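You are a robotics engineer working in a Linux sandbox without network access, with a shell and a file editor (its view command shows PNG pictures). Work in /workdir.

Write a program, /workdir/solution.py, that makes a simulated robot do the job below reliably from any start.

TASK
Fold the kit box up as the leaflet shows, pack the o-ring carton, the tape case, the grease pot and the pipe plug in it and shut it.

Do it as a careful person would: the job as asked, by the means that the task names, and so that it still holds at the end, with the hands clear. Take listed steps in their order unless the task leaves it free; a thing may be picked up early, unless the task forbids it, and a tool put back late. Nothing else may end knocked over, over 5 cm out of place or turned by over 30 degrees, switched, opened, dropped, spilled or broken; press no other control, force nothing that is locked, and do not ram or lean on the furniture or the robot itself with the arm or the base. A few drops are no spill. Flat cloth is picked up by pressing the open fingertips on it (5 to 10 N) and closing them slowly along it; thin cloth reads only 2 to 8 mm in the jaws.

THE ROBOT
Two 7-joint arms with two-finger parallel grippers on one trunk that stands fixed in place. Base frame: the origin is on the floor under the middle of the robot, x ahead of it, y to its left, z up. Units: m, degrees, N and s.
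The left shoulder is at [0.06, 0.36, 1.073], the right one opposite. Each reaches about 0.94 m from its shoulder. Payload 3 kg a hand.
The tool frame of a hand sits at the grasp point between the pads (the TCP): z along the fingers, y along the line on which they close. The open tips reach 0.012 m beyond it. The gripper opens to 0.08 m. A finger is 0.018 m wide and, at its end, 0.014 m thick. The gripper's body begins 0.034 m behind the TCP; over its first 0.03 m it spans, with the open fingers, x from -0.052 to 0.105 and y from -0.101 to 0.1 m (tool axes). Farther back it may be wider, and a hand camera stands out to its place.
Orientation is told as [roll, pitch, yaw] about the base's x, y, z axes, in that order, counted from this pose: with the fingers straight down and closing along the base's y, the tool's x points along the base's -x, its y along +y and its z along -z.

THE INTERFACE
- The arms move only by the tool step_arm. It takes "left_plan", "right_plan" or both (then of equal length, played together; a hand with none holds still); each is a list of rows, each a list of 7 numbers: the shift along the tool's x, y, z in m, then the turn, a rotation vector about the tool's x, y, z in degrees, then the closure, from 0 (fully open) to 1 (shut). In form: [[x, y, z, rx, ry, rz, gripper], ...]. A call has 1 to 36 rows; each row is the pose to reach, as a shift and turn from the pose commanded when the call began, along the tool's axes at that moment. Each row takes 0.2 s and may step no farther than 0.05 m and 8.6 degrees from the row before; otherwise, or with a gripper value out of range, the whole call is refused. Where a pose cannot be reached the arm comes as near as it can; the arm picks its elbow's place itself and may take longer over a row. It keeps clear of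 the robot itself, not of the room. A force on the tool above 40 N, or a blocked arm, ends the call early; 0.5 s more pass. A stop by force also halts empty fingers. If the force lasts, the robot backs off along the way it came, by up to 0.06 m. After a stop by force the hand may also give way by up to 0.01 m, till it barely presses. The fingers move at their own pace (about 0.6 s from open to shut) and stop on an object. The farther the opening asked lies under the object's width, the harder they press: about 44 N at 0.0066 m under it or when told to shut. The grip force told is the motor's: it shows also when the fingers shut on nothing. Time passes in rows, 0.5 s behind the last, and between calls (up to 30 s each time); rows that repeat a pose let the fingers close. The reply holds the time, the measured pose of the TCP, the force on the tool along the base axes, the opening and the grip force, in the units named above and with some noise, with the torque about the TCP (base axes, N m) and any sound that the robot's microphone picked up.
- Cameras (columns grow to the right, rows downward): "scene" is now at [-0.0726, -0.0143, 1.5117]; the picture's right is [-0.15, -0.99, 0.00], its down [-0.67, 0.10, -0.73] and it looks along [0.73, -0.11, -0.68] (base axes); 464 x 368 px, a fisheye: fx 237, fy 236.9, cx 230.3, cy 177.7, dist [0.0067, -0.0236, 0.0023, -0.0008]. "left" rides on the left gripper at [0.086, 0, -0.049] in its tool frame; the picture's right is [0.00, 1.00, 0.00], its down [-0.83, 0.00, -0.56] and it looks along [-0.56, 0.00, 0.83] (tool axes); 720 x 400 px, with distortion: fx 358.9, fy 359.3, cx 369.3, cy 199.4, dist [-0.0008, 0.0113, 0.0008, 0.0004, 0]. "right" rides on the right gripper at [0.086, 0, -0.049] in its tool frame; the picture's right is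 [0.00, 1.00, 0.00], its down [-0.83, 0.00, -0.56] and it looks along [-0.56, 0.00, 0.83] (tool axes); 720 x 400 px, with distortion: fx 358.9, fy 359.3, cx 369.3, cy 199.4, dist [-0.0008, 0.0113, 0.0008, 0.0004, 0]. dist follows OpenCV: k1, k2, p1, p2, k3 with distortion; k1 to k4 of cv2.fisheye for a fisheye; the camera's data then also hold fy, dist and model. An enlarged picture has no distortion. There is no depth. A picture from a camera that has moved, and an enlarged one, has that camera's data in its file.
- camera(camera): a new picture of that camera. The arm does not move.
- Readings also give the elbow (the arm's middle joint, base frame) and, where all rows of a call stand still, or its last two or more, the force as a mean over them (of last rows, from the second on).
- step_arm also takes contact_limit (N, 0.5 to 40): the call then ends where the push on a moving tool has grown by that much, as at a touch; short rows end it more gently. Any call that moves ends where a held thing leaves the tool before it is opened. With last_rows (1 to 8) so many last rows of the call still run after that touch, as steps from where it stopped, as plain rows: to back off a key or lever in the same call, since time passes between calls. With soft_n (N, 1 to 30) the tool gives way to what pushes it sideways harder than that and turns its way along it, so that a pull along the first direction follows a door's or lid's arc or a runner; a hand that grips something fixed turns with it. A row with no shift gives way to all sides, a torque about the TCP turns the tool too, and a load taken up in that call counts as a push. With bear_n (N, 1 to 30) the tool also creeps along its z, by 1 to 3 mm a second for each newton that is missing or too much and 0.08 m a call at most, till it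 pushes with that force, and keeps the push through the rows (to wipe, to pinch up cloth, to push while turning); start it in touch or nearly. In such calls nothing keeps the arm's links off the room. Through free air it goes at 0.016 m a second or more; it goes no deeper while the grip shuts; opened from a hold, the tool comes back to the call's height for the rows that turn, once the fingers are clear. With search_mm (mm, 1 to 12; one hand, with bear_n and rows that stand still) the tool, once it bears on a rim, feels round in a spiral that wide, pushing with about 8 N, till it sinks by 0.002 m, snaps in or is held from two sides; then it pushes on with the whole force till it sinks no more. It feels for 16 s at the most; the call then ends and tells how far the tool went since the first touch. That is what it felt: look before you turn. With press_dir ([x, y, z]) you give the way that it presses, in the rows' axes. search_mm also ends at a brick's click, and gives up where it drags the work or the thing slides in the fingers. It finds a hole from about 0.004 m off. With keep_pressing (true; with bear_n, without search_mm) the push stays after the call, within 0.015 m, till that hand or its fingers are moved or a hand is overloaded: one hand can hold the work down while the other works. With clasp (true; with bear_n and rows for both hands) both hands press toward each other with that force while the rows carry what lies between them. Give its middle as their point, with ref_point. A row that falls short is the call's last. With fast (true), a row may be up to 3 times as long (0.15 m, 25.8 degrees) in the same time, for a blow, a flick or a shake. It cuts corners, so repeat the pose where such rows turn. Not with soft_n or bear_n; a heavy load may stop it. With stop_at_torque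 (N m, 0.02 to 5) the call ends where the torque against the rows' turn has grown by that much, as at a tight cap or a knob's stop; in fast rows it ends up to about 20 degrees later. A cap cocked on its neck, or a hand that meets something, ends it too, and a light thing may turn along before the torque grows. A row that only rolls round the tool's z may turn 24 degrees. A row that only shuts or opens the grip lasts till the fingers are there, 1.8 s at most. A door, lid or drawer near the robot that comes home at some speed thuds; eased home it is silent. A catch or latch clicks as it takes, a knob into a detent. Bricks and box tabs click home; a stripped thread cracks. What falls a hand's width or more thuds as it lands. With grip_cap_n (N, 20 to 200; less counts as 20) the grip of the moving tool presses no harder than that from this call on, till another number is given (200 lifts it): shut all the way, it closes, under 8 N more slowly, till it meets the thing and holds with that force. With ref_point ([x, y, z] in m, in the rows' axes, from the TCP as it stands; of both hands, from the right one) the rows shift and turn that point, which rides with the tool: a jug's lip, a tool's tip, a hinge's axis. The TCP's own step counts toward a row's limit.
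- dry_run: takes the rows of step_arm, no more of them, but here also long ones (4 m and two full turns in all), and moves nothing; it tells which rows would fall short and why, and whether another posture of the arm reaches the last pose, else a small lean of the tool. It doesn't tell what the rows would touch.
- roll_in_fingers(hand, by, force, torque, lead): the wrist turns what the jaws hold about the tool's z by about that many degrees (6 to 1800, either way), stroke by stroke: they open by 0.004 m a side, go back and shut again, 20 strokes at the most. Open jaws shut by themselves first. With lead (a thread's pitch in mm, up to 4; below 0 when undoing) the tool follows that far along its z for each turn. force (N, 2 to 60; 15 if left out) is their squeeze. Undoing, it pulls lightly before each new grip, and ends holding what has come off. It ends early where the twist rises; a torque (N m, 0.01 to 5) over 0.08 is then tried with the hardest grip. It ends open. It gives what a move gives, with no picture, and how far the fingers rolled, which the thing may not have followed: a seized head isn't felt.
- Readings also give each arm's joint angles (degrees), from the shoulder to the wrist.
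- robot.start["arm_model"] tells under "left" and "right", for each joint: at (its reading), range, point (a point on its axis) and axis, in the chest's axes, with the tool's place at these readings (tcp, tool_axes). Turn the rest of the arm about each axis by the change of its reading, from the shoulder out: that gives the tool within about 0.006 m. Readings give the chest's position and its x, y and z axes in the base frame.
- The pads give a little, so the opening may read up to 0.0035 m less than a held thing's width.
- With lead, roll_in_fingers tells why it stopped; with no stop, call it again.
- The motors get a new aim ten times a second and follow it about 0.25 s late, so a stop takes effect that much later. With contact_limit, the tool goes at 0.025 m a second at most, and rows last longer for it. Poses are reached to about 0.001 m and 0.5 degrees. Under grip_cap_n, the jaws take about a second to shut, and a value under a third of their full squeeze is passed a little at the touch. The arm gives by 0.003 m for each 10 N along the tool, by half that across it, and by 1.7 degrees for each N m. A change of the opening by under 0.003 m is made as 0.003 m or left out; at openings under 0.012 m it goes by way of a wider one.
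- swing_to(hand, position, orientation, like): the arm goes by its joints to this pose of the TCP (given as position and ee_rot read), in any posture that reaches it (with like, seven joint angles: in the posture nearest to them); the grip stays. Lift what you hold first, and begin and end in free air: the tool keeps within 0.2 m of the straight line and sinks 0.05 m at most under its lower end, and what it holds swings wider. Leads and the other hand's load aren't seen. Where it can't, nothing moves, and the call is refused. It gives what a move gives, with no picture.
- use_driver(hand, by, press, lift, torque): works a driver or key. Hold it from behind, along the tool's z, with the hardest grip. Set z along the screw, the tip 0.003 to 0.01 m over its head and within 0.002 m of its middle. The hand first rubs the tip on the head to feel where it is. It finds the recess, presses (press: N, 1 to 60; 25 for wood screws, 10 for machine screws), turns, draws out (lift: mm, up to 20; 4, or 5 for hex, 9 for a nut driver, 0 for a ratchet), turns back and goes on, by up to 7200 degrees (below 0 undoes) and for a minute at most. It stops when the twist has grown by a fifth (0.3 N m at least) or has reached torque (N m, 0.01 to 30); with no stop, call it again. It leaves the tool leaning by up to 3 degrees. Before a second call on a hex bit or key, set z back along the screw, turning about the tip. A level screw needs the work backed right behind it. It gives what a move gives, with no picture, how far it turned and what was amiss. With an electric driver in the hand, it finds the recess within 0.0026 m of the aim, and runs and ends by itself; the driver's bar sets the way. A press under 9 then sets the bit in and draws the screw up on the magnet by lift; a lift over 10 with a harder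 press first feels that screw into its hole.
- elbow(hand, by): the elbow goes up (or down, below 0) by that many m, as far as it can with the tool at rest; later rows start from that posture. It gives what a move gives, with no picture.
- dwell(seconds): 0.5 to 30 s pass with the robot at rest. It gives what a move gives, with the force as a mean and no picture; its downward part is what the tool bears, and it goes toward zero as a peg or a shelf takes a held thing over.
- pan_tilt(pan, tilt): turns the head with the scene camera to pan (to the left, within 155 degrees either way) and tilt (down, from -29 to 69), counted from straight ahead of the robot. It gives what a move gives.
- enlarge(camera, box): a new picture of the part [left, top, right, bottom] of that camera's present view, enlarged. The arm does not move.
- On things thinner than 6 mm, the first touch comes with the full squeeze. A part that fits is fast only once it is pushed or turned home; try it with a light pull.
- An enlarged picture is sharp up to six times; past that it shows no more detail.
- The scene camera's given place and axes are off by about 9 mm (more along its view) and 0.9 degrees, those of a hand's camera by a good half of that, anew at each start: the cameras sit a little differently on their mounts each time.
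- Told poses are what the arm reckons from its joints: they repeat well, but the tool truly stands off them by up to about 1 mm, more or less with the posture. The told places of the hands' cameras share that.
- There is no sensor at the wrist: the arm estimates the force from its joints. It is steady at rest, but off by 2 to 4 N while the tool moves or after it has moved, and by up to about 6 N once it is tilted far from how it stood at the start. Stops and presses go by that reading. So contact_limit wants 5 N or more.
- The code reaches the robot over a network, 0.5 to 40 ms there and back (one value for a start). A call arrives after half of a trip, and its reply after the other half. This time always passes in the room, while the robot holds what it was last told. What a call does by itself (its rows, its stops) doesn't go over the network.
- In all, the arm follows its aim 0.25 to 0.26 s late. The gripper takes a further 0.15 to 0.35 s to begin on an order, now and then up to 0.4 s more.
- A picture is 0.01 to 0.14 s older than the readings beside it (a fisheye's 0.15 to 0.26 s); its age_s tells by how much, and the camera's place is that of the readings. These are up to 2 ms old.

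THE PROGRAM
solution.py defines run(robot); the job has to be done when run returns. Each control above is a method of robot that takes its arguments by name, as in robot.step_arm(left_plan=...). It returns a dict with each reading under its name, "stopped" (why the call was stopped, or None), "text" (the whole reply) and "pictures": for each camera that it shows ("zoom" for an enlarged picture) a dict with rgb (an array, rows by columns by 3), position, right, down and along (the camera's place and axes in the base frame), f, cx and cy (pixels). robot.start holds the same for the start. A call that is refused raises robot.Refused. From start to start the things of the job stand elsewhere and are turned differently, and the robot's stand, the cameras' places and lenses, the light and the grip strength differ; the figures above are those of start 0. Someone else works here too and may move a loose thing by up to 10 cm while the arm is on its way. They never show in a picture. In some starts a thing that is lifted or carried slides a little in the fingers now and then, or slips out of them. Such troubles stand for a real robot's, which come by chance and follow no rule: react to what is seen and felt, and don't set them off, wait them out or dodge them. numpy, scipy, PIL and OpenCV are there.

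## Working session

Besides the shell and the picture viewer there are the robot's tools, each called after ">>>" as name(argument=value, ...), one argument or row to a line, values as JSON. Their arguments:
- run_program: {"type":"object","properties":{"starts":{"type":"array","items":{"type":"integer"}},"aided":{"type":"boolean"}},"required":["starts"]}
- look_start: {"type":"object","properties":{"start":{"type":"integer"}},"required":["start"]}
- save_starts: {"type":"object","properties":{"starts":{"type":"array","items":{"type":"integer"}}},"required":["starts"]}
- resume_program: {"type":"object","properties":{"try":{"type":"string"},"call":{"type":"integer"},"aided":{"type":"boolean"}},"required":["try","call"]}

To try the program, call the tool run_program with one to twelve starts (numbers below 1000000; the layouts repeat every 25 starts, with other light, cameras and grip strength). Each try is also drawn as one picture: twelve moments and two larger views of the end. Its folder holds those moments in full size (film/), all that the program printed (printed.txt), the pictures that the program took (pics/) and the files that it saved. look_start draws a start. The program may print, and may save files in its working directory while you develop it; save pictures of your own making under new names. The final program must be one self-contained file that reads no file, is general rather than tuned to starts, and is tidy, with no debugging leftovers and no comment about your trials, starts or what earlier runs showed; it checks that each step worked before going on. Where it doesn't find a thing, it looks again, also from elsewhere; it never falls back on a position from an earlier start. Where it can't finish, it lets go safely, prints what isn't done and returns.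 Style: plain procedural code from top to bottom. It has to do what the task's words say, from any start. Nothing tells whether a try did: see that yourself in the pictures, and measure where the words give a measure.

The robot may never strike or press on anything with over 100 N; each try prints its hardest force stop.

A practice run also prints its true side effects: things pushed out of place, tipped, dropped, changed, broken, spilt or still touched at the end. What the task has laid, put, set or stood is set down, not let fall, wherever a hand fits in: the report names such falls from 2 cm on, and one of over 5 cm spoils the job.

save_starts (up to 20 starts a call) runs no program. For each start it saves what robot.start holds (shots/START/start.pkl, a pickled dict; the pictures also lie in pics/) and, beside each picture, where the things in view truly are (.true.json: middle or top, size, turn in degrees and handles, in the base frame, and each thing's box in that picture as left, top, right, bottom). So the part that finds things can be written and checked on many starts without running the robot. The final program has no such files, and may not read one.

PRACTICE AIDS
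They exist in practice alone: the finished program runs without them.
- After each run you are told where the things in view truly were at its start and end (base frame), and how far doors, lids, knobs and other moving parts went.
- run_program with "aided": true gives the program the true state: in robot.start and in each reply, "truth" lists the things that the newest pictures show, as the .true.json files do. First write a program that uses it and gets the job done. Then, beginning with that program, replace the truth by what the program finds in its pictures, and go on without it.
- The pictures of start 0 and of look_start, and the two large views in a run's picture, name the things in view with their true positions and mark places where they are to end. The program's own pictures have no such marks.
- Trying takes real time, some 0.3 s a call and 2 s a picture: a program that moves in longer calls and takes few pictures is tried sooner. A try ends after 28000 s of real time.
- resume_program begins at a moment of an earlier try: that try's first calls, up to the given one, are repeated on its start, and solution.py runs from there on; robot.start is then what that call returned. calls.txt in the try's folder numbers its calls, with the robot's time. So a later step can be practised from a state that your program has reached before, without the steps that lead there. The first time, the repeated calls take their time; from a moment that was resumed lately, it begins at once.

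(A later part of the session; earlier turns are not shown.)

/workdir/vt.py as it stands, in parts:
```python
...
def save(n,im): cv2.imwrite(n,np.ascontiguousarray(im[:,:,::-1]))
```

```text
truly, at the start (base frame, m): kit box middle [0.645, -0.037, 0.761], turned 68.0 degrees; o-ring carton middle [0.872, -0.245, 0.775], turned -32.0 degrees; kit box inside top [0.644, -0.037, 0.763], turned 68.0 degrees; tape case middle [0.95, -0.295, 0.774], turned -32.0 degrees; grease pot middle [0.827, -0.316, 0.775], turned -32.0 degrees; pipe plug middle [0.907, -0.365, 0.775], turned -17.0 degrees; kit box lid middle [0.463, 0.036, 0.761], turned to -0.0 degrees (shut 90.0, open 0.0); kit box right lid wing middle [0.498, 0.13, 0.761], turned to 0.0 degrees (shut 90.0, open 0.0); kit box back wall middle [0.552, 0.0, 0.761], turned to 0.0 degrees (shut 90.0, open 0.0); kit box lid flap middle [0.379, 0.07, 0.761], turned to 0.0 degrees (shut 90.0, open 0.0); kit box right back ear middle [0.594, 0.103, 0.761], turned to -0.0 degrees (shut 90.0, open 0.0); kit box left lid wing middle [0.423, -0.056, 0.761], turned to 0.0 degrees (shut 90.0, open 0.0); kit box left back ear middle [0.511, -0.102, 0.761], turned to 0.0 degrees (shut 90.0, open 0.0); kit box right side middle [0.687, 0.065, 0.761], turned to -0.0 degrees (shut 90.0, open 0.0); kit box left side middle [0.604, -0.14, 0.761], turned to -0.0 degrees (shut 90.0, open 0.0); outlet union nut middle [0.746, 0.171, 0.791], turned 21.0 degrees
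truly, at the end (base frame, m): kit box middle [0.619, -0.065, 0.761], turned 45.0 degrees; kit box wall top middle [0.671, -0.117, 0.81], turned to 89.2 degrees (shut 90.0, open 0.0); kit box front wall middle [0.673, -0.12, 0.786], turned to 89.4 degrees (shut 90.0, open 0.0); kit box lid flap middle [0.665, -0.111, 0.793], turned to 88.0 degrees (shut 90.0, open 0.0); kit box lid middle [0.614, -0.06, 0.811], turned to 91.5 degrees (shut 90.0, open 0.0); kit box back wall middle [0.564, -0.011, 0.786], turned to 87.3 degrees (shut 90.0, open 0.0); kit box left lid wing middle [0.559, -0.119, 0.793], turned to 95.8 degrees (shut 90.0, open 0.0); kit box right lid wing middle [0.673, -0.006, 0.793], turned to 94.3 degrees (shut 90.0, open 0.0); kit box left side middle [0.558, -0.127, 0.786], turned to 90.1 degrees (shut 90.0, open 0.0); kit box right side middle [0.68, -0.004, 0.786], turned to 89.5 degrees (shut 90.0, open 0.0); green goods tray middle [0.888, -0.304, 0.766], turned -32.0 degrees; blue parts tray middle [0.948, -0.078, 0.77], turned -43.0 degrees; outlet tailpiece middle [0.753, 0.154, 0.791], turned -159.0 degrees; outlet union nut middle [0.746, 0.171, 0.791], turned 21.0 degrees; clear check valve middle [0.724, 0.228, 0.791], turned 21.0 degrees; inlet union nut middle [0.702, 0.286, 0.791], turned -159.0 degrees
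truly, parts that move: kit box lid turns from 90 (shut) to 0 (open) degrees: -0 at the start, -0 to 92.1 on the way, 91.5 at the end; kit box right lid wing turns from 90 (shut) to 0 (open) degrees: 0 at the start, 0 to 164.9 on the way, 94.3 at the end; kit box back wall turns from 90 (shut) to 0 (open) degrees: 0 at the start, -0.6 to 90.6 on the way, 87.3 at the end; kit box lid flap turns from 90 (shut) to 0 (open) degrees: 0 at the start, 0 to 100.1 on the way, 88 at the end; kit box right back ear turns from 90 (shut) to 0 (open) degrees: -0 at the start, -29 to 89.4 on the way, 89.4 at the end; kit box left lid wing turns from 90 (shut) to 0 (open) degrees: 0 at the start, 0 to 164.1 on the way, 95.8 at the end; kit box left back ear turns from 90 (shut) to 0 (open) degrees: 0 at the start, -32.2 to 90.1 on the way, 89.4 at the end; kit box right side turns from 90 (shut) to 0 (open) degrees: -0 at the start, -0 to 144.1 on the way, 89.5 at the end
The box is folded, packed and shut.

start 476: the program ran to its end; ended at 400 s after 167 calls; force stops 0; side effects: none; picture: runs/087_start476/film.png
truly, at the start (base frame, m): kit box middle [0.565, -0.074, 0.761], turned 28.0 degrees; o-ring carton middle [0.835, -0.327, 0.775], turned -38.0 degrees; kit box inside top [0.564, -0.072, 0.763], turned 28.0 degrees; tape case middle [0.907, -0.386, 0.774], turned -38.0 degrees; grease pot middle [0.783, -0.393, 0.775], turned -38.0 degrees; pipe plug middle [0.856, -0.451, 0.775], turned -23.0 degrees; clear check valve middle [0.689, 0.123, 0.791], turned 21.0 degrees; outlet union nut middle [0.711, 0.066, 0.791], turned 21.0 degrees; inlet union nut middle [0.667, 0.18, 0.791], turned -159.0 degrees; outlet tailpiece middle [0.717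, 0.048, 0.791], turned -159.0 degrees; inlet tailpiece middle [0.66, 0.197, 0.791], turned 21.0 degrees; kit box right back ear middle [0.616, 0.066, 0.761], turned to -0.0 degrees (shut 90.0, open 0.0); kit box right lid wing middle [0.561, 0.149, 0.761], turned to 0.0 degrees (shut 90.0, open 0.0); kit box right side middle [0.663, -0.022, 0.761], turned to -0.0 degrees (shut 90.0, open 0.0); kit box back wall middle [0.518, 0.016, 0.761], turned to 0.0 degrees (shut 90.0, open 0.0); box leaflet middle [0.834, 0.311, 0.893], turned -45.0 degrees
truly, at the end (base frame, m): kit box middle [0.583, -0.173, 0.761], turned 46.0 degrees; kit box wall top middle [0.635, -0.225, 0.81], turned to 89.8 degrees (shut 90.0, open 0.0); kit box front wall middle [0.638, -0.227, 0.786], turned to 89.4 degrees (shut 90.0, open 0.0); kit box lid flap middle [0.629, -0.219, 0.789], turned to 86.7 degrees (shut 90.0, open 0.0); kit box lid middle [0.578, -0.168, 0.809], turned to 92.9 degrees (shut 90.0, open 0.0); kit box back wall middle [0.527, -0.119, 0.786], turned to 87.4 degrees (shut 90.0, open 0.0); kit box left lid wing middle [0.524, -0.227, 0.791], turned to 96.4 degrees (shut 90.0, open 0.0); kit box right lid wing middle [0.636, -0.113, 0.791], turned to 93.7 degrees (shut 90.0, open 0.0); kit box left side middle [0.522, -0.235, 0.786], turned to 90.0 degrees (shut 90.0, open 0.0); kit box right side middle [0.643, -0.111, 0.786], turned to 89.6 degrees (shut 90.0, open 0.0); green goods tray middle [0.844, -0.388, 0.766], turned -38.0 degrees; blue parts tray middle [0.912, -0.183, 0.77], turned -43.0 degrees; outlet tailpiece middle [0.717, 0.048, 0.791], turned -159.0 degrees; outlet union nut middle [0.711, 0.066, 0.791], turned 21.0 degrees; clear check valve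 middle [0.689, 0.123, 0.791], turned 21.0 degrees; inlet union nut middle [0.667, 0.18, 0.791], turned -159.0 degrees
truly, parts that move: kit box right back ear turns from 90 (shut) to 0 (open) degrees: -0 at the start, -29.1 to 89.4 on the way, 89.4 at the end; kit box right lid wing turns from 90 (shut) to 0 (open) degrees: 0 at the start, 0 to 163.7 on the way, 93.7 at the end; kit box right side turns from 90 (shut) to 0 (open) degrees: -0 at the start, -0 to 144 on the way, 89.6 at the end; kit box back wall turns from 90 (shut) to 0 (open) degrees: 0 at the start, -0.5 to 90.5 on the way, 87.4 at the end; kit box front wall turns from 90 (shut) to 0 (open) degrees: 0 at the start, 0 to 90.3 on the way, 89.4 at the end; kit box lid turns from 90 (shut) to 0 (open) degrees: -0 at the start, -0.1 to 92.9 on the way, 92.9 at the end; kit box wall top turns from 90 (shut) to 0 (open) degrees: 0 at the start, 0 to 97.5 on the way, 89.8 at the end; kit box inner wall turns from 90 (shut) to 0 (open) degrees: 0 at the start, 0 to 108.5 on the way, 89.4 at the end
The box is folded, packed and shut.

start 477: the program ran to its end; ended at 475 s after 206 calls; force stops 2, the hardest at 40 N; side effects: none; picture: runs/087_start477/film.png
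truly, at the start (base frame, m): kit box middle [0.641, 0.007, 0.761], turned 54.0 degrees; o-ring carton middle [0.866, -0.232, 0.775], turned -43.0 degrees; kit box inside top [0.639, 0.008, 0.763], turned 54.0 degrees; tape case middle [0.934, -0.296, 0.774], turned -43.0 degrees; grease pot middle [0.81, -0.294, 0.775], turned -43.0 degrees; pipe plug middle [0.878, -0.357, 0.775], turned -28.0 degrees; kit box back wall middle [0.559, 0.066, 0.761], turned to 0.0 degrees (shut 90.0, open 0.0); kit box lid middle [0.482, 0.122, 0.761], turned to -0.0 degrees (shut 90.0, open 0.0); kit box right back ear middle [0.624, 0.155, 0.761], turned to -0.0 degrees (shut 90.0, open 0.0); kit box right lid wing middle [0.538, 0.205, 0.761], turned to 0.0 degrees (shut 90.0, open 0.0); kit box left lid wing middle [0.421, 0.042, 0.761], turned to 0.0 degrees (shut 90.0, open 0.0); kit box left back ear middle [0.495, -0.024, 0.761], turned to -0.0 degrees (shut 90.0, open 0.0); kit box lid flap middle [0.408, 0.175, 0.761], turned to 0.0 degrees (shut 90.0, open 0.0); kit box right side middle [0.706, 0.096, 0.761], turned to -0.0 degrees (shut 90.0, open 0.0); outlet union nut middle [0.746, 0.172, 0.791], turned 21.0 degrees; outlet tailpiece middle [0.753, 0.154, 0.791], turned -159.0 degrees
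truly, at the end (base frame, m): kit box middle [0.626, -0.067, 0.761], turned 45.0 degrees; kit box wall top middle [0.678, -0.119, 0.81], turned to 89.3 degrees (shut 90.0, open 0.0); kit box front wall middle [0.681, -0.121, 0.786], turned to 89.4 degrees (shut 90.0, open 0.0); kit box lid flap middle [0.673, -0.113, 0.793], turned to 88.0 degrees (shut 90.0, open 0.0); kit box lid middle [0.621, -0.062, 0.811], turned to 91.4 degrees (shut 90.0, open 0.0); kit box back wall middle [0.571, -0.013, 0.786], turned to 87.3 degrees (shut 90.0, open 0.0); kit box left lid wing middle [0.568, -0.121, 0.793], turned to 97.6 degrees (shut 90.0, open 0.0); kit box right lid wing middle [0.679, -0.007, 0.793], turned to 96.7 degrees (shut 90.0, open 0.0); kit box left side middle [0.565, -0.129, 0.786], turned to 90.0 degrees (shut 90.0, open 0.0); kit box right side middle [0.687, -0.005, 0.786], turned to 89.5 degrees (shut 90.0, open 0.0); green goods tray middle [0.871, -0.293, 0.766], turned -43.0 degrees; blue parts tray middle [0.948, -0.077, 0.77], turned -43.0 degrees; outlet tailpiece middle [0.753, 0.154, 0.791], turned -159.0 degrees; outlet union nut middle [0.746, 0.172, 0.791], turned 21.0 degrees; clear check valve middle [0.724, 0.229, 0.791], turned 21.0 degrees; inlet union nut middle [0.702, 0.286, 0.791], turned -159.0 degrees
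truly, parts that move: kit box back wall turns from 90 (shut) to 0 (open) degrees: 0 at the start, -0.3 to 90.5 on the way, 87.3 at the end; kit box lid turns from 90 (shut) to 0 (open) degrees: -0 at the start, -0.2 to 92.1 on the way, 91.4 at the end; kit box right back ear turns from 90 (shut) to 0 (open) degrees: -0 at the start, -28.8 to 89.4 on the way, 89.4 at the end; kit box right lid wing turns from 90 (shut) to 0 (open) degrees: 0 at the start, 0 to 165.4 on the way, 96.7 at the end; kit box left lid wing turns from 90 (shut) to 0 (open) degrees: 0 at the start, 0 to 170.9 on the way, 97.6 at the end; kit box left back ear turns from 90 (shut) to 0 (open) degrees: -0 at the start, -58.8 to 90.1 on the way, 89.4 at the end; kit box lid flap turns from 90 (shut) to 0 (open) degrees: 0 at the start, 0 to 99.7 on the way, 88 at the end; kit box right side turns from 90 (shut) to 0 (open) degrees: -0 at the start, -0 to 143.8 on the way, 89.5 at the end
The box is folded, packed and shut.

start 478: the program ran to its end; ended at 433 s after 188 calls; force stops 0; side effects: none; picture: runs/087_start478/film.png
truly, at the start (base frame, m): kit box middle [0.546, -0.146, 0.761], turned 71.0 degrees; o-ring carton middle [0.79, -0.375, 0.775], turned -46.0 degrees; kit box inside top [0.545, -0.146, 0.763], turned 71.0 degrees; tape case middle [0.853, -0.443, 0.774], turned -46.0 degrees; grease pot middle [0.73, -0.433, 0.775], turned -46.0 degrees; pipe plug middle [0.794, -0.5, 0.775], turned -31.0 degrees; kit box right back ear middle [0.487, -0.009, 0.761], turned to -0.0 degrees (shut 90.0, open 0.0); kit box back wall middle [0.451, -0.114, 0.761], turned to 0.0 degrees (shut 90.0, open 0.0); kit box right side middle [0.582, -0.041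, 0.761], turned to -0.0 degrees (shut 90.0, open 0.0); kit box right lid wing middle [0.39, 0.013, 0.761], turned to 0.0 degrees (shut 90.0, open 0.0); kit box lid middle [0.361, -0.083, 0.761], turned to -0.0 degrees (shut 90.0, open 0.0); outlet union nut middle [0.675, 0.03, 0.791], turned 21.0 degrees; outlet tailpiece middle [0.682, 0.013, 0.791], turned -159.0 degrees; clear check valve middle [0.653, 0.087, 0.791], turned 21.0 degrees; kit box left back ear middle [0.416, -0.218, 0.761], turned to 0.0 degrees (shut 90.0, open 0.0); inlet union nut middle [0.631, 0.144, 0.791], turned -159.0 degrees
truly, at the end (base frame, m): kit box middle [0.547, -0.212, 0.761], turned 44.0 degrees; kit box wall top middle [0.598, -0.265, 0.81], turned to 89.4 degrees (shut 90.0, open 0.0); kit box front wall middle [0.601, -0.267, 0.786], turned to 89.4 degrees (shut 90.0, open 0.0); kit box lid flap middle [0.592, -0.259, 0.79], turned to 87.1 degrees (shut 90.0, open 0.0); kit box lid middle [0.542, -0.207, 0.81], turned to 92.5 degrees (shut 90.0, open 0.0); kit box back wall middle [0.493, -0.157, 0.786], turned to 87.4 degrees (shut 90.0, open 0.0); kit box left lid wing middle [0.487, -0.265, 0.791], turned to 96.6 degrees (shut 90.0, open 0.0); kit box right lid wing middle [0.602, -0.153, 0.791], turned to 93.9 degrees (shut 90.0, open 0.0); kit box left side middle [0.485, -0.273, 0.786], turned to 90.0 degrees (shut 90.0, open 0.0); kit box right side middle [0.609, -0.152, 0.786], turned to 89.6 degrees (shut 90.0, open 0.0); green goods tray middle [0.791, -0.437, 0.766], turned -46.0 degrees; blue parts tray middle [0.877, -0.219, 0.77], turned -43.0 degrees; outlet tailpiece middle [0.682, 0.013, 0.791], turned -159.0 degrees; outlet union nut middle [0.675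, 0.03, 0.791], turned 21.0 degrees; inlet union nut middle [0.631, 0.144, 0.791], turned -159.0 degrees; inlet tailpiece middle [0.625, 0.162, 0.791], turned 21.0 degrees
truly, parts that move: kit box right back ear turns from 90 (shut) to 0 (open) degrees: -0 at the start, -28.9 to 89.4 on the way, 89.4 at the end; kit box back wall turns from 90 (shut) to 0 (open) degrees: 0 at the start, -0.3 to 90.5 on the way, 87.4 at the end; kit box right side turns from 90 (shut) to 0 (open) degrees: -0 at the start, -0 to 144 on the way, 89.6 at the end; kit box right lid wing turns from 90 (shut) to 0 (open) degrees: 0 at the start, 0 to 164.4 on the way, 93.9 at the end; kit box lid turns from 90 (shut) to 0 (open) degrees: -0 at the start, -0 to 92.5 on the way, 92.5 at the end; kit box left back ear turns from 90 (shut) to 0 (open) degrees: 0 at the start, -33.9 to 90.1 on the way, 89.4 at the end; kit box right front ear turns from 90 (shut) to 0 (open) degrees: -0 at the start, -31.3 to 89.8 on the way, 89.6 at the end; kit box front wall turns from 90 (shut) to 0 (open) degrees: 0 at the start, 0 to 90.3 on the way, 89.4 at the end
The box is folded, packed and shut.

start 479: the program ran to its end; ended at 439 s after 182 calls; force stops 0; side effects: none; picture: runs/087_start479/film.png
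truly, at the start (base frame, m): kit box middle [0.643, -0.054, 0.761], turned 45.0 degrees; o-ring carton middle [0.888, -0.222, 0.775], turned -45.0 degrees; kit box inside top [0.641, -0.053, 0.763], turned 45.0 degrees; tape case middle [0.952, -0.289, 0.774], turned -45.0 degrees; grease pot middle [0.829, -0.282, 0.775], turned -45.0 degrees; pipe plug middle [0.895, -0.347, 0.775], turned -30.0 degrees; outlet tailpiece middle [0.753, 0.154, 0.791], turned -159.0 degrees; outlet union nut middle [0.746, 0.172, 0.791], turned 21.0 degrees; kit box right back ear middle [0.65, 0.095, 0.761], turned to -0.0 degrees (shut 90.0, open 0.0); clear check valve middle [0.724, 0.229, 0.791], turned 21.0 degrees; kit box right lid wing middle [0.572, 0.157, 0.761], turned to 0.0 degrees (shut 90.0, open 0.0); kit box left front ear middle [0.637, -0.205, 0.761], turned to 0.0 degrees (shut 90.0, open 0.0); kit box back wall middle [0.571, 0.017, 0.761], turned to 0.0 degrees (shut 90.0, open 0.0); kit box right side middle [0.721, 0.024, 0.761], turned to -0.0 degrees (shut 90.0, open 0.0); inlet union nut middle [0.702, 0.286, 0.791], turned -159.0 degrees; kit box lid middle [0.504, 0.084, 0.761], turned to -0.0 degrees (shut 90.0, open 0.0)
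truly, at the end (base frame, m): kit box middle [0.626, -0.077, 0.761], turned 43.0 degrees; kit box wall top middle [0.677, -0.13, 0.81], turned to 89.3 degrees (shut 90.0, open 0.0); kit box front wall middle [0.679, -0.133, 0.786], turned to 89.4 degrees (shut 90.0, open 0.0); kit box lid flap middle [0.671, -0.124, 0.792], turned to 87.6 degrees (shut 90.0, open 0.0); kit box back wall middle [0.573, -0.02, 0.786], turned to 87.3 degrees (shut 90.0, open 0.0); kit box lid middle [0.621, -0.072, 0.81], turned to 91.9 degrees (shut 90.0, open 0.0); kit box left lid wing middle [0.566, -0.129, 0.792], turned to 96.5 degrees (shut 90.0, open 0.0); kit box right lid wing middle [0.682, -0.019, 0.792], turned to 95.2 degrees (shut 90.0, open 0.0); kit box left side middle [0.563, -0.136, 0.786], turned to 90.0 degrees (shut 90.0, open 0.0); kit box right side middle [0.689, -0.017, 0.786], turned to 89.6 degrees (shut 90.0, open 0.0); green goods tray middle [0.89, -0.284, 0.766], turned -45.0 degrees; blue parts tray middle [0.948, -0.077, 0.77], turned -43.0 degrees; outlet tailpiece middle [0.753, 0.154, 0.791], turned -159.0 degrees; outlet union nut middle [0.746, 0.172, 0.791], turned 21.0 degrees; clear check valve middle [0.724, 0.229, 0.791], turned 21.0 degrees; inlet union nut middle [0.702, 0.286, 0.791], turned -159.0 degrees
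truly, parts that move: kit box right back ear turns from 90 (shut) to 0 (open) degrees: -0 at the start, -29.4 to 89.4 on the way, 89.4 at the end; kit box right lid wing turns from 90 (shut) to 0 (open) degrees: 0 at the start, 0 to 165 on the way, 95.2 at the end; kit box left front ear turns from 90 (shut) to 0 (open) degrees: 0 at the start, -33.9 to 90.3 on the way, 89.6 at the end; kit box back wall turns from 90 (shut) to 0 (open) degrees: 0 at the start, -0.2 to 90.5 on the way, 87.3 at the end; kit box right side turns from 90 (shut) to 0 (open) degrees: -0 at the start, -0 to 144.4 on the way, 89.6 at the end; kit box lid turns from 90 (shut) to 0 (open) degrees: -0 at the start, -0 to 92.1 on the way, 91.9 at the end; kit box front wall turns from 90 (shut) to 0 (open) degrees: 0 at the start, 0 to 90.4 on the way, 89.4 at the end; kit box wall top turns from 90 (shut) to 0 (open) degrees: 0 at the start, 0 to 97.7 on the way, 89.3 at the end
The box is folded, packed and shut.

start 480: the program ran to its end; ended at 395 s after 167 calls; force stops 0; side effects: none; picture: runs/087_start480/film.png
truly, at the start (base frame, m): kit box middle [0.543, -0.096, 0.761], turned 56.0 degrees; o-ring carton middle [0.826, -0.318, 0.775], turned -45.0 degrees; kit box inside top [0.541, -0.095, 0.763], turned 56.0 degrees; tape case middle [0.891, -0.385, 0.774], turned -45.0 degrees; grease pot middle [0.767, -0.378, 0.775], turned -45.0 degrees; pipe plug middle [0.833, -0.444, 0.775], turned -30.0 degrees; kit box right back ear middle [0.523, 0.051, 0.761], turned to -0.0 degrees (shut 90.0, open 0.0); kit box right lid wing middle [0.435, 0.099, 0.761], turned to 0.0 degrees (shut 90.0, open 0.0); kit box back wall middle [0.46, -0.039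, 0.761], turned to 0.0 degrees (shut 90.0, open 0.0); kit box lid middle [0.381, 0.015, 0.761], turned to -0.0 degrees (shut 90.0, open 0.0); kit box right side middle [0.605, -0.005, 0.761], turned to -0.0 degrees (shut 90.0, open 0.0); kit box lid flap middle [0.306, 0.066, 0.761], turned to 0.0 degrees (shut 90.0, open 0.0); clear check valve middle [0.689, 0.123, 0.791], turned 21.0 degrees; inlet union nut middle [0.667, 0.18, 0.791], turned -159.0 degrees; inlet tailpiece middle [0.66, 0.197, 0.791], turned 21.0 degrees; outlet union nut middle [0.711, 0.066, 0.791], turned 21.0 degrees
truly, at the end (base frame, m): kit box middle [0.584, -0.172, 0.761], turned 46.0 degrees; kit box wall top middle [0.637, -0.223, 0.81], turned to 88.8 degrees (shut 90.0, open 0.0); kit box lid flap middle [0.631, -0.217, 0.795], turned to 88.5 degrees (shut 90.0, open 0.0); kit box front wall middle [0.639, -0.225, 0.786], turned to 89.4 degrees (shut 90.0, open 0.0); kit box lid middle [0.579, -0.166, 0.812], turned to 90.7 degrees (shut 90.0, open 0.0); kit box back wall middle [0.528, -0.117, 0.786], turned to 87.2 degrees (shut 90.0, open 0.0); kit box left lid wing middle [0.526, -0.227, 0.794], turned to 95.3 degrees (shut 90.0, open 0.0); kit box right lid wing middle [0.637, -0.111, 0.794], turned to 95.3 degrees (shut 90.0, open 0.0); kit box left side middle [0.524, -0.234, 0.786], turned to 89.9 degrees (shut 90.0, open 0.0); kit box right side middle [0.644, -0.109, 0.786], turned to 89.5 degrees (shut 90.0, open 0.0); green goods tray middle [0.829, -0.38, 0.766], turned -45.0 degrees; blue parts tray middle [0.912, -0.183, 0.77], turned -43.0 degrees; outlet tailpiece middle [0.717, 0.048, 0.791], turned -159.0 degrees; outlet union nut middle [0.711, 0.066, 0.791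], turned 21.0 degrees; clear check valve middle [0.689, 0.123, 0.791], turned 21.0 degrees; inlet union nut middle [0.667, 0.18, 0.791], turned -159.0 degrees
truly, parts that move: kit box right back ear turns from 90 (shut) to 0 (open) degrees: -0 at the start, -28.8 to 89.4 on the way, 89.4 at the end; kit box right lid wing turns from 90 (shut) to 0 (open) degrees: 0 at the start, 0 to 164.5 on the way, 95.3 at the end; kit box back wall turns from 90 (shut) to 0 (open) degrees: 0 at the start, -0.3 to 90.5 on the way, 87.2 at the end; kit box lid turns from 90 (shut) to 0 (open) degrees: -0 at the start, -0 to 92.1 on the way, 90.7 at the end; kit box right side turns from 90 (shut) to 0 (open) degrees: -0 at the start, -0 to 144.5 on the way, 89.5 at the end; kit box lid flap turns from 90 (shut) to 0 (open) degrees: 0 at the start, 0 to 99.7 on the way, 88.5 at the end; kit box front wall turns from 90 (shut) to 0 (open) degrees: 0 at the start, 0 to 90.4 on the way, 89.4 at the end; kit box wall top turns from 90 (shut) to 0 (open) degrees: 0 at the start, 0 to 97.7 on the way, 88.8 at the end
The box is folded, packed and shut.

start 481: the program ran to its end; ended at 390 s after 164 calls; force stops 0; side effects: none; picture: runs/087_start481/film.png
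truly, at the start (base frame, m): kit box middle [0.605, -0.089, 0.761], turned 50.0 degrees; o-ring carton middle [0.85, -0.28, 0.775], turned -43.0 degrees; kit box inside top [0.604, -0.088, 0.763], turned 50.0 degrees; tape case middle [0.917, -0.345, 0.774], turned -43.0 degrees; grease pot middle [0.793, -0.341, 0.775], turned -43.0 degrees; pipe plug middle [0.861, -0.405, 0.775], turned -28.0 degrees; kit box right back ear middle [0.599, 0.06, 0.761], turned to -0.0 degrees (shut 90.0, open 0.0); kit box back wall middle [0.528, -0.024, 0.761], turned to 0.0 degrees (shut 90.0, open 0.0); kit box right lid wing middle [0.516, 0.116, 0.761], turned to 0.0 degrees (shut 90.0, open 0.0); kit box right side middle [0.676, -0.004, 0.761], turned to -0.0 degrees (shut 90.0, open 0.0); kit box lid middle [0.454, 0.037, 0.761], turned to -0.0 degrees (shut 90.0, open 0.0); outlet union nut middle [0.746, 0.101, 0.791], turned 21.0 degrees; outlet tailpiece middle [0.753, 0.083, 0.791], turned -159.0 degrees; clear check valve middle [0.724, 0.158, 0.791], turned 21.0 degrees; kit box left front ear middle [0.613, -0.239, 0.761], turned to 0.0 degrees (shut 90.0, open 0.0); inlet union nut middle [0.702, 0.215, 0.791], turned -159.0 degrees
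truly, at the end (base frame, m): kit box middle [0.62, -0.138, 0.761], turned 46.0 degrees; kit box wall top middle [0.672, -0.19, 0.81], turned to 89.0 degrees (shut 90.0, open 0.0); kit box front wall middle [0.675, -0.192, 0.786], turned to 89.4 degrees (shut 90.0, open 0.0); kit box lid flap middle [0.666, -0.184, 0.789], turned to 86.8 degrees (shut 90.0, open 0.0); kit box back wall middle [0.564, -0.084, 0.786], turned to 87.4 degrees (shut 90.0, open 0.0); kit box lid middle [0.615, -0.133, 0.809], turned to 92.9 degrees (shut 90.0, open 0.0); kit box left lid wing middle [0.561, -0.193, 0.791], turned to 95.5 degrees (shut 90.0, open 0.0); kit box left side middle [0.559, -0.2, 0.786], turned to 89.8 degrees (shut 90.0, open 0.0); kit box right lid wing middle [0.673, -0.077, 0.791], turned to 94.0 degrees (shut 90.0, open 0.0); kit box right side middle [0.68, -0.076, 0.786], turned to 89.6 degrees (shut 90.0, open 0.0); green goods tray middle [0.855, -0.341, 0.766], turned -43.0 degrees; blue parts tray middle [0.948, -0.148, 0.77], turned -43.0 degrees; outlet tailpiece middle [0.753, 0.083, 0.791], turned -159.0 degrees; outlet union nut middle [0.746, 0.101, 0.791], turned 21.0 degrees; clear check valve middle [0.724, 0.158, 0.791], turned 21.0 degrees; inlet union nut middle [0.702, 0.215, 0.791], turned -159.0 degrees
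truly, parts that move: kit box right back ear turns from 90 (shut) to 0 (open) degrees: -0 at the start, -28.7 to 89.4 on the way, 89.4 at the end; kit box back wall turns from 90 (shut) to 0 (open) degrees: 0 at the start, -0.2 to 90.5 on the way, 87.4 at the end; kit box right lid wing turns from 90 (shut) to 0 (open) degrees: 0 at the start, 0 to 163.8 on the way, 94 at the end; kit box right side turns from 90 (shut) to 0 (open) degrees: -0 at the start, -0 to 143.6 on the way, 89.6 at the end; kit box lid turns from 90 (shut) to 0 (open) degrees: -0 at the start, -0 to 92.9 on the way, 92.9 at the end; kit box left front ear turns from 90 (shut) to 0 (open) degrees: 0 at the start, -32.2 to 90 on the way, 89.6 at the end; kit box front wall turns from 90 (shut) to 0 (open) degrees: 0 at the start, 0 to 90.5 on the way, 89.4 at the end; kit box wall top turns from 90 (shut) to 0 (open) degrees: 0 at the start, 0 to 97.8 on the way, 89 at the end
The box is folded, packed and shut.

start 482: the program ran to its end; ended at 425 s after 184 calls; force stops 0; side effects: none; picture: runs/087_start482/film.png
truly, at the start (base frame, m): kit box middle [0.549, -0.148, 0.761], turned 50.0 degrees; o-ring carton middle [0.792, -0.369, 0.775], turned -47.0 degrees; kit box inside top [0.548, -0.147, 0.763], turned 50.0 degrees; tape case middle [0.854, -0.438, 0.774], turned -47.0 degrees; grease pot middle [0.731, -0.426, 0.775], turned -47.0 degrees; pipe plug middle [0.794, -0.494, 0.775], turned -32.0 degrees; kit box back wall middle [0.472, -0.083, 0.761], turned to 0.0 degrees (shut 90.0, open 0.0); kit box right back ear middle [0.543, 0.001, 0.761], turned to -0.0 degrees (shut 90.0, open 0.0); kit box lid middle [0.398, -0.023, 0.761], turned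 to -0.0 degrees (shut 90.0, open 0.0); kit box right lid wing middle [0.46, 0.057, 0.761], turned to 0.0 degrees (shut 90.0, open 0.0); kit box right side middle [0.62, -0.063, 0.761], turned to -0.0 degrees (shut 90.0, open 0.0); kit box left back ear middle [0.402, -0.169, 0.761], turned to -0.0 degrees (shut 90.0, open 0.0); kit box left lid wing middle [0.332, -0.098, 0.761], turned to 0.0 degrees (shut 90.0, open 0.0); outlet union nut middle [0.675, 0.03, 0.791], turned 21.0 degrees; outlet tailpiece middle [0.682, 0.013, 0.791], turned -159.0 degrees; kit box lid flap middle [0.328, 0.036, 0.761], turned to 0.0 degrees (shut 90.0, open 0.0)
truly, at the end (base frame, m): kit box middle [0.544, -0.206, 0.761], turned 46.0 degrees; kit box wall top middle [0.597, -0.257, 0.81], turned to 89.1 degrees (shut 90.0, open 0.0); kit box front wall middle [0.6, -0.26, 0.786], turned to 89.4 degrees (shut 90.0, open 0.0); kit box lid flap middle [0.591, -0.252, 0.791], turned to 87.4 degrees (shut 90.0, open 0.0); kit box lid middle [0.539, -0.201, 0.81], turned to 92.2 degrees (shut 90.0, open 0.0); kit box back wall middle [0.489, -0.152, 0.786], turned to 87.4 degrees (shut 90.0, open 0.0); kit box left lid wing middle [0.486, -0.261, 0.792], turned to 96.4 degrees (shut 90.0, open 0.0); kit box left side middle [0.484, -0.268, 0.786], turned to 90.1 degrees (shut 90.0, open 0.0); kit box right lid wing middle [0.598, -0.145, 0.792], turned to 93.6 degrees (shut 90.0, open 0.0); kit box right side middle [0.605, -0.144, 0.786], turned to 89.5 degrees (shut 90.0, open 0.0); green goods tray middle [0.792, -0.43, 0.766], turned -47.0 degrees; blue parts tray middle [0.877, -0.219, 0.77], turned -43.0 degrees; outlet tailpiece middle [0.682, 0.013, 0.791], turned -159.0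 degrees; outlet union nut middle [0.675, 0.03, 0.791], turned 21.0 degrees; clear check valve middle [0.653, 0.087, 0.791], turned 21.0 degrees; inlet union nut middle [0.631, 0.144, 0.791], turned -159.0 degrees
truly, parts that move: kit box back wall turns from 90 (shut) to 0 (open) degrees: 0 at the start, -0.5 to 90.5 on the way, 87.4 at the end; kit box right back ear turns from 90 (shut) to 0 (open) degrees: -0 at the start, -28.5 to 89.4 on the way, 89.4 at the end; kit box lid turns from 90 (shut) to 0 (open) degrees: -0 at the start, -1.1 to 92.2 on the way, 92.2 at the end; kit box right lid wing turns from 90 (shut) to 0 (open) degrees: 0 at the start, 0 to 164.7 on the way, 93.6 at the end; kit box right side turns from 90 (shut) to 0 (open) degrees: -0 at the start, -0 to 143.7 on the way, 89.5 at the end; kit box left back ear turns from 90 (shut) to 0 (open) degrees: -0 at the start, -31.7 to 90.1 on the way, 89.4 at the end; kit box left lid wing turns from 90 (shut) to 0 (open) degrees: 0 at the start, 0 to 166.3 on the way, 96.4 at the end; kit box lid flap turns from 90 (shut) to 0 (open) degrees: 0 at the start, 0 to 101.5 on the way, 87.4 at the end
The box is folded, packed and shut.

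start 483: the program ran to its end; ended at 403 s after 167 calls; force stops 0; side effects: none; picture: runs/087_start483/film.png
truly, at the start (base frame, m): kit box middle [0.641, 0.016, 0.761], turned 26.0 degrees; o-ring carton middle [0.852, -0.232, 0.775], turned -34.0 degrees; kit box inside top [0.641, 0.018, 0.763], turned 26.0 degrees; tape case middle [0.929, -0.285, 0.774], turned -34.0 degrees; grease pot middle [0.806, -0.302, 0.775], turned -34.0 degrees; pipe plug middle [0.883, -0.353, 0.775], turned -19.0 degrees; outlet union nut middle [0.746, 0.171, 0.791], turned 21.0 degrees; kit box back wall middle [0.597, 0.107, 0.761], turned to 0.0 degrees (shut 90.0, open 0.0); outlet tailpiece middle [0.753, 0.154, 0.791], turned -159.0 degrees; clear check valve middle [0.724, 0.228, 0.791], turned 21.0 degrees; kit box right back ear middle [0.697, 0.155, 0.761], turned to -0.0 degrees (shut 90.0, open 0.0); kit box lid middle [0.556, 0.193, 0.761], turned to -0.0 degrees (shut 90.0, open 0.0); kit box right lid wing middle [0.645, 0.239, 0.761], turned to 0.0 degrees (shut 90.0, open 0.0); kit box right side middle [0.741, 0.064, 0.761], turned to -0.0 degrees (shut 90.0, open 0.0); inlet union nut middle [0.702, 0.286, 0.791], turned -159.0 degrees; inlet tailpiece middle [0.696, 0.303, 0.791], turned 21.0 degrees
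truly, at the end (base frame, m): kit box middle [0.617, -0.063, 0.761], turned 45.0 degrees; kit box wall top middle [0.669, -0.115, 0.81], turned to 88.8 degrees (shut 90.0, open 0.0); kit box front wall middle [0.671, -0.117, 0.786], turned to 89.4 degrees (shut 90.0, open 0.0); kit box lid flap middle [0.663, -0.109, 0.79], turned to 87.1 degrees (shut 90.0, open 0.0); kit box back wall middle [0.561, -0.008, 0.786], turned to 87.4 degrees (shut 90.0, open 0.0); kit box lid middle [0.612, -0.058, 0.81], turned to 92.5 degrees (shut 90.0, open 0.0); kit box left lid wing middle [0.557, -0.117, 0.791], turned to 96.1 degrees (shut 90.0, open 0.0); kit box right lid wing middle [0.671, -0.003, 0.791], turned to 93.9 degrees (shut 90.0, open 0.0); kit box left side middle [0.556, -0.124, 0.786], turned to 90.2 degrees (shut 90.0, open 0.0); kit box right side middle [0.678, -0.001, 0.786], turned to 89.7 degrees (shut 90.0, open 0.0); green goods tray middle [0.867, -0.292, 0.766], turned -34.0 degrees; blue parts tray middle [0.948, -0.078, 0.77], turned -43.0 degrees; outlet tailpiece middle [0.753, 0.154, 0.791], turned -159.0 degrees; outlet union nut middle [0.746, 0.171, 0.791], turned 21.0 degrees; clear check valve middle [0.724, 0.228, 0.791], turned 21.0 degrees; inlet union nut middle [0.702, 0.286, 0.791], turned -159.0 degrees
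truly, parts that move: kit box back wall turns from 90 (shut) to 0 (open) degrees: 0 at the start, -0.6 to 90.5 on the way, 87.4 at the end; kit box right back ear turns from 90 (shut) to 0 (open) degrees: -0 at the start, -28.9 to 89.4 on the way, 89.4 at the end; kit box lid turns from 90 (shut) to 0 (open) degrees: -0 at the start, -0.2 to 92.5 on the way, 92.5 at the end; kit box right lid wing turns from 90 (shut) to 0 (open) degrees: 0 at the start, 0 to 164.6 on the way, 93.9 at the end; kit box right side turns from 90 (shut) to 0 (open) degrees: -0 at the start, -0 to 143.8 on the way, 89.7 at the end; kit box front wall turns from 90 (shut) to 0 (open) degrees: 0 at the start, 0 to 90.5 on the way, 89.4 at the end; kit box wall top turns from 90 (shut) to 0 (open) degrees: 0 at the start, 0 to 97.8 on the way, 88.8 at the end; kit box lid flap turns from 90 (shut) to 0 (open) degrees: 0 at the start, 0 to 95.3 on the way, 87.1 at the end
The box is folded, packed and shut.
```

```bash
cd /workdir && cmp solution.py keep/solution_final_087.py && wc solution.py && ls runs | grep '^087' && grep -E "elbow|swing|dwell" runs/087_start*/calls.txt | cut -c1-200
```

```text
 1535  9104 66687 solution.py
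087_start472
087_start473
087_start474
087_start475
087_start476
087_start477
087_start478
087_start479
087_start480
087_start481
087_start482
087_start483
runs/087_start472/calls.txt:49 130.1 s elbow
runs/087_start472/calls.txt:160 363.3 s elbow
runs/087_start473/calls.txt:49 133.0 s elbow
runs/087_start473/calls.txt:164 371.1 s elbow
runs/087_start474/calls.txt:49 129.8 s elbow
runs/087_start474/calls.txt:164 369.9 s elbow
runs/087_start475/calls.txt:49 130.1 s elbow
runs/087_start475/calls.txt:160 373.0 s elbow
runs/087_start476/calls.txt:49 134.2 s elbow
runs/087_start476/calls.txt:160 375.8 s elbow
runs/087_start477/calls.txt:43 99.0 s elbow
runs/087_start477/calls.txt:44 99.8 s elbow
runs/087_start477/calls.txt:71 174.4 s elbow
runs/087_start477/calls.txt:119 302.3 s elbow
runs/087_start477/calls.txt:120 305.7 s swing_to
runs/087_start477/calls.txt:121 306.5 s elbow
runs/087_start477/calls.txt:199 451.0 s elbow
runs/087_start478/calls.txt:53 134.7 s elbow
runs/087_start478/calls.txt:102 264.7 s elbow
runs/087_start478/calls.txt:103 265.6 s elbow
runs/087_start478/calls.txt:181 409.9 s elbow
runs/087_start479/calls.txt:45 126.8 s elbow
runs/087_start479/calls.txt:96 257.7 s elbow
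runs/087_start479/calls.txt:97 258.6 s elbow
runs/087_start479/calls.txt:175 412.9 s elbow
runs/087_start480/calls.txt:49 131.5 s elbow
runs/087_start480/calls.txt:160 371.8 s elbow
runs/087_start481/calls.txt:45 125.2 s elbow
runs/087_start481/calls.txt:157 365.1 s elbow
runs/087_start482/calls.txt:45 124.5 s elbow
runs/087_start482/calls.txt:101 268.4 s elbow
runs/087_start482/calls.txt:102 269.2 s elbow
runs/087_start482/calls.txt:177 401.9 s elbow
runs/087_start483/calls.txt:49 134.2 s elbow
runs/087_start483/calls.txt:160 378.3 s elbow
```

```bash
cd /workdir && for s in $(seq 472 483); do echo "== $s"; cat runs/087_start$s/printed.txt | tail -n 8 | cut -c1-250; ls runs/087_start$s/pics | grep png | tail -n 8 | tr '\n' ' '; echo; done
```

```text
== 472
The box is folded, packed and shut.
175_right.png 177_right.png 183_left.png 184_right.png 189_right.png 192_right.png 198_left.png 199_right.png 
== 473
The box is folded, packed and shut.
180_right.png 182_right.png 187_left.png 188_right.png 194_right.png 197_right.png 203_left.png 204_right.png 
== 474
The box is folded, packed and shut.
180_right.png 182_right.png 187_left.png 188_right.png 194_right.png 197_right.png 203_left.png 204_right.png 
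== 475
The box is folded, packed and shut.
175_right.png 177_right.png 183_left.png 184_right.png 189_right.png 192_right.png 198_left.png 199_right.png 
== 476
The box is folded, packed and shut.
176_right.png 178_right.png 183_left.png 184_right.png 190_right.png 193_right.png 199_left.png 200_right.png 
== 477
The box is folded, packed and shut.
221_right.png 223_right.png 229_left.png 230_right.png 235_right.png 238_right.png 244_left.png 245_right.png 
== 478
The box is folded, packed and shut.
199_right.png 201_right.png 207_left.png 208_right.png 213_right.png 216_right.png 222_left.png 223_right.png 
== 479
The box is folded, packed and shut.
192_right.png 194_right.png 200_left.png 201_right.png 206_right.png 209_right.png 215_left.png 216_right.png 
== 480
The box is folded, packed and shut.
176_right.png 178_right.png 183_left.png 184_right.png 190_right.png 193_right.png 199_left.png 200_right.png 
== 481
The box is folded, packed and shut.
172_right.png 174_right.png 180_left.png 181_right.png 186_right.png 189_right.png 195_left.png 196_right.png 
== 482
The box is folded, packed and shut.
192_right.png 195_right.png 200_left.png 201_right.png 206_right.png 209_right.png 215_left.png 216_right.png 
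== 483
The box is folded, packed and shut.
176_right.png 178_right.png 183_left.png 184_right.png 190_right.png 193_right.png 199_left.png 200_right.png 
```

```bash
cd /workdir && cat > /tmp/mont087.py <<'E'
import glob
from PIL import Image, ImageDraw
for name,pat,idx in (('in','*_right.png',-3),('shut','*_left.png',-1)):
    M=Image.new('RGB',(3*600,4*334))
    for k,s in enumerate(range(472,484)):
        f=sorted(glob.glob(f'runs/087_start{s}/pics/{pat}'))[idx]
        im=Image.open(f).convert('RGB').resize((600,334))
        ImageDraw.Draw(im).text((6,6),str(s),fill=(255,0,0))
        M.paste(im,((k%3)*600,(k//3)*334))
    M.save(f'/workdir/mont087_{name}.png')
E
python3 /tmp/mont087.py; ls runs/087_start477; sed -n 30,50p runs/087_start477/calls.txt | cut -c1-200; for s in 477 478 479 482; do echo == $s; cat runs/087_start$s/printed.txt; done
```

```text
calls.txt
film
film.png
pics
printed.txt
solution.py
30 62.0 s step_arm
31 63.3 s step_arm
32 63.3 s camera
33 63.4 s camera
34 66.6 s step_arm
35 74.3 s step_arm
36 77.3 s step_arm
37 84.9 s step_arm
38 89.1 s step_arm
39 90.2 s step_arm
40 92.5 s step_arm
41 94.2 s step_arm
42 97.9 s step_arm
43 99.0 s elbow
44 99.8 s elbow
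45 99.8 s camera
46 99.8 s camera
47 105.6 s step_arm
48 107.3 s step_arm
49 107.3 s camera
50 107.4 s camera
== 477
The box is folded, packed and shut.
== 478
The box is folded, packed and shut.
== 479
The box is folded, packed and shut.
== 482
The box is folded, packed and shut.
```

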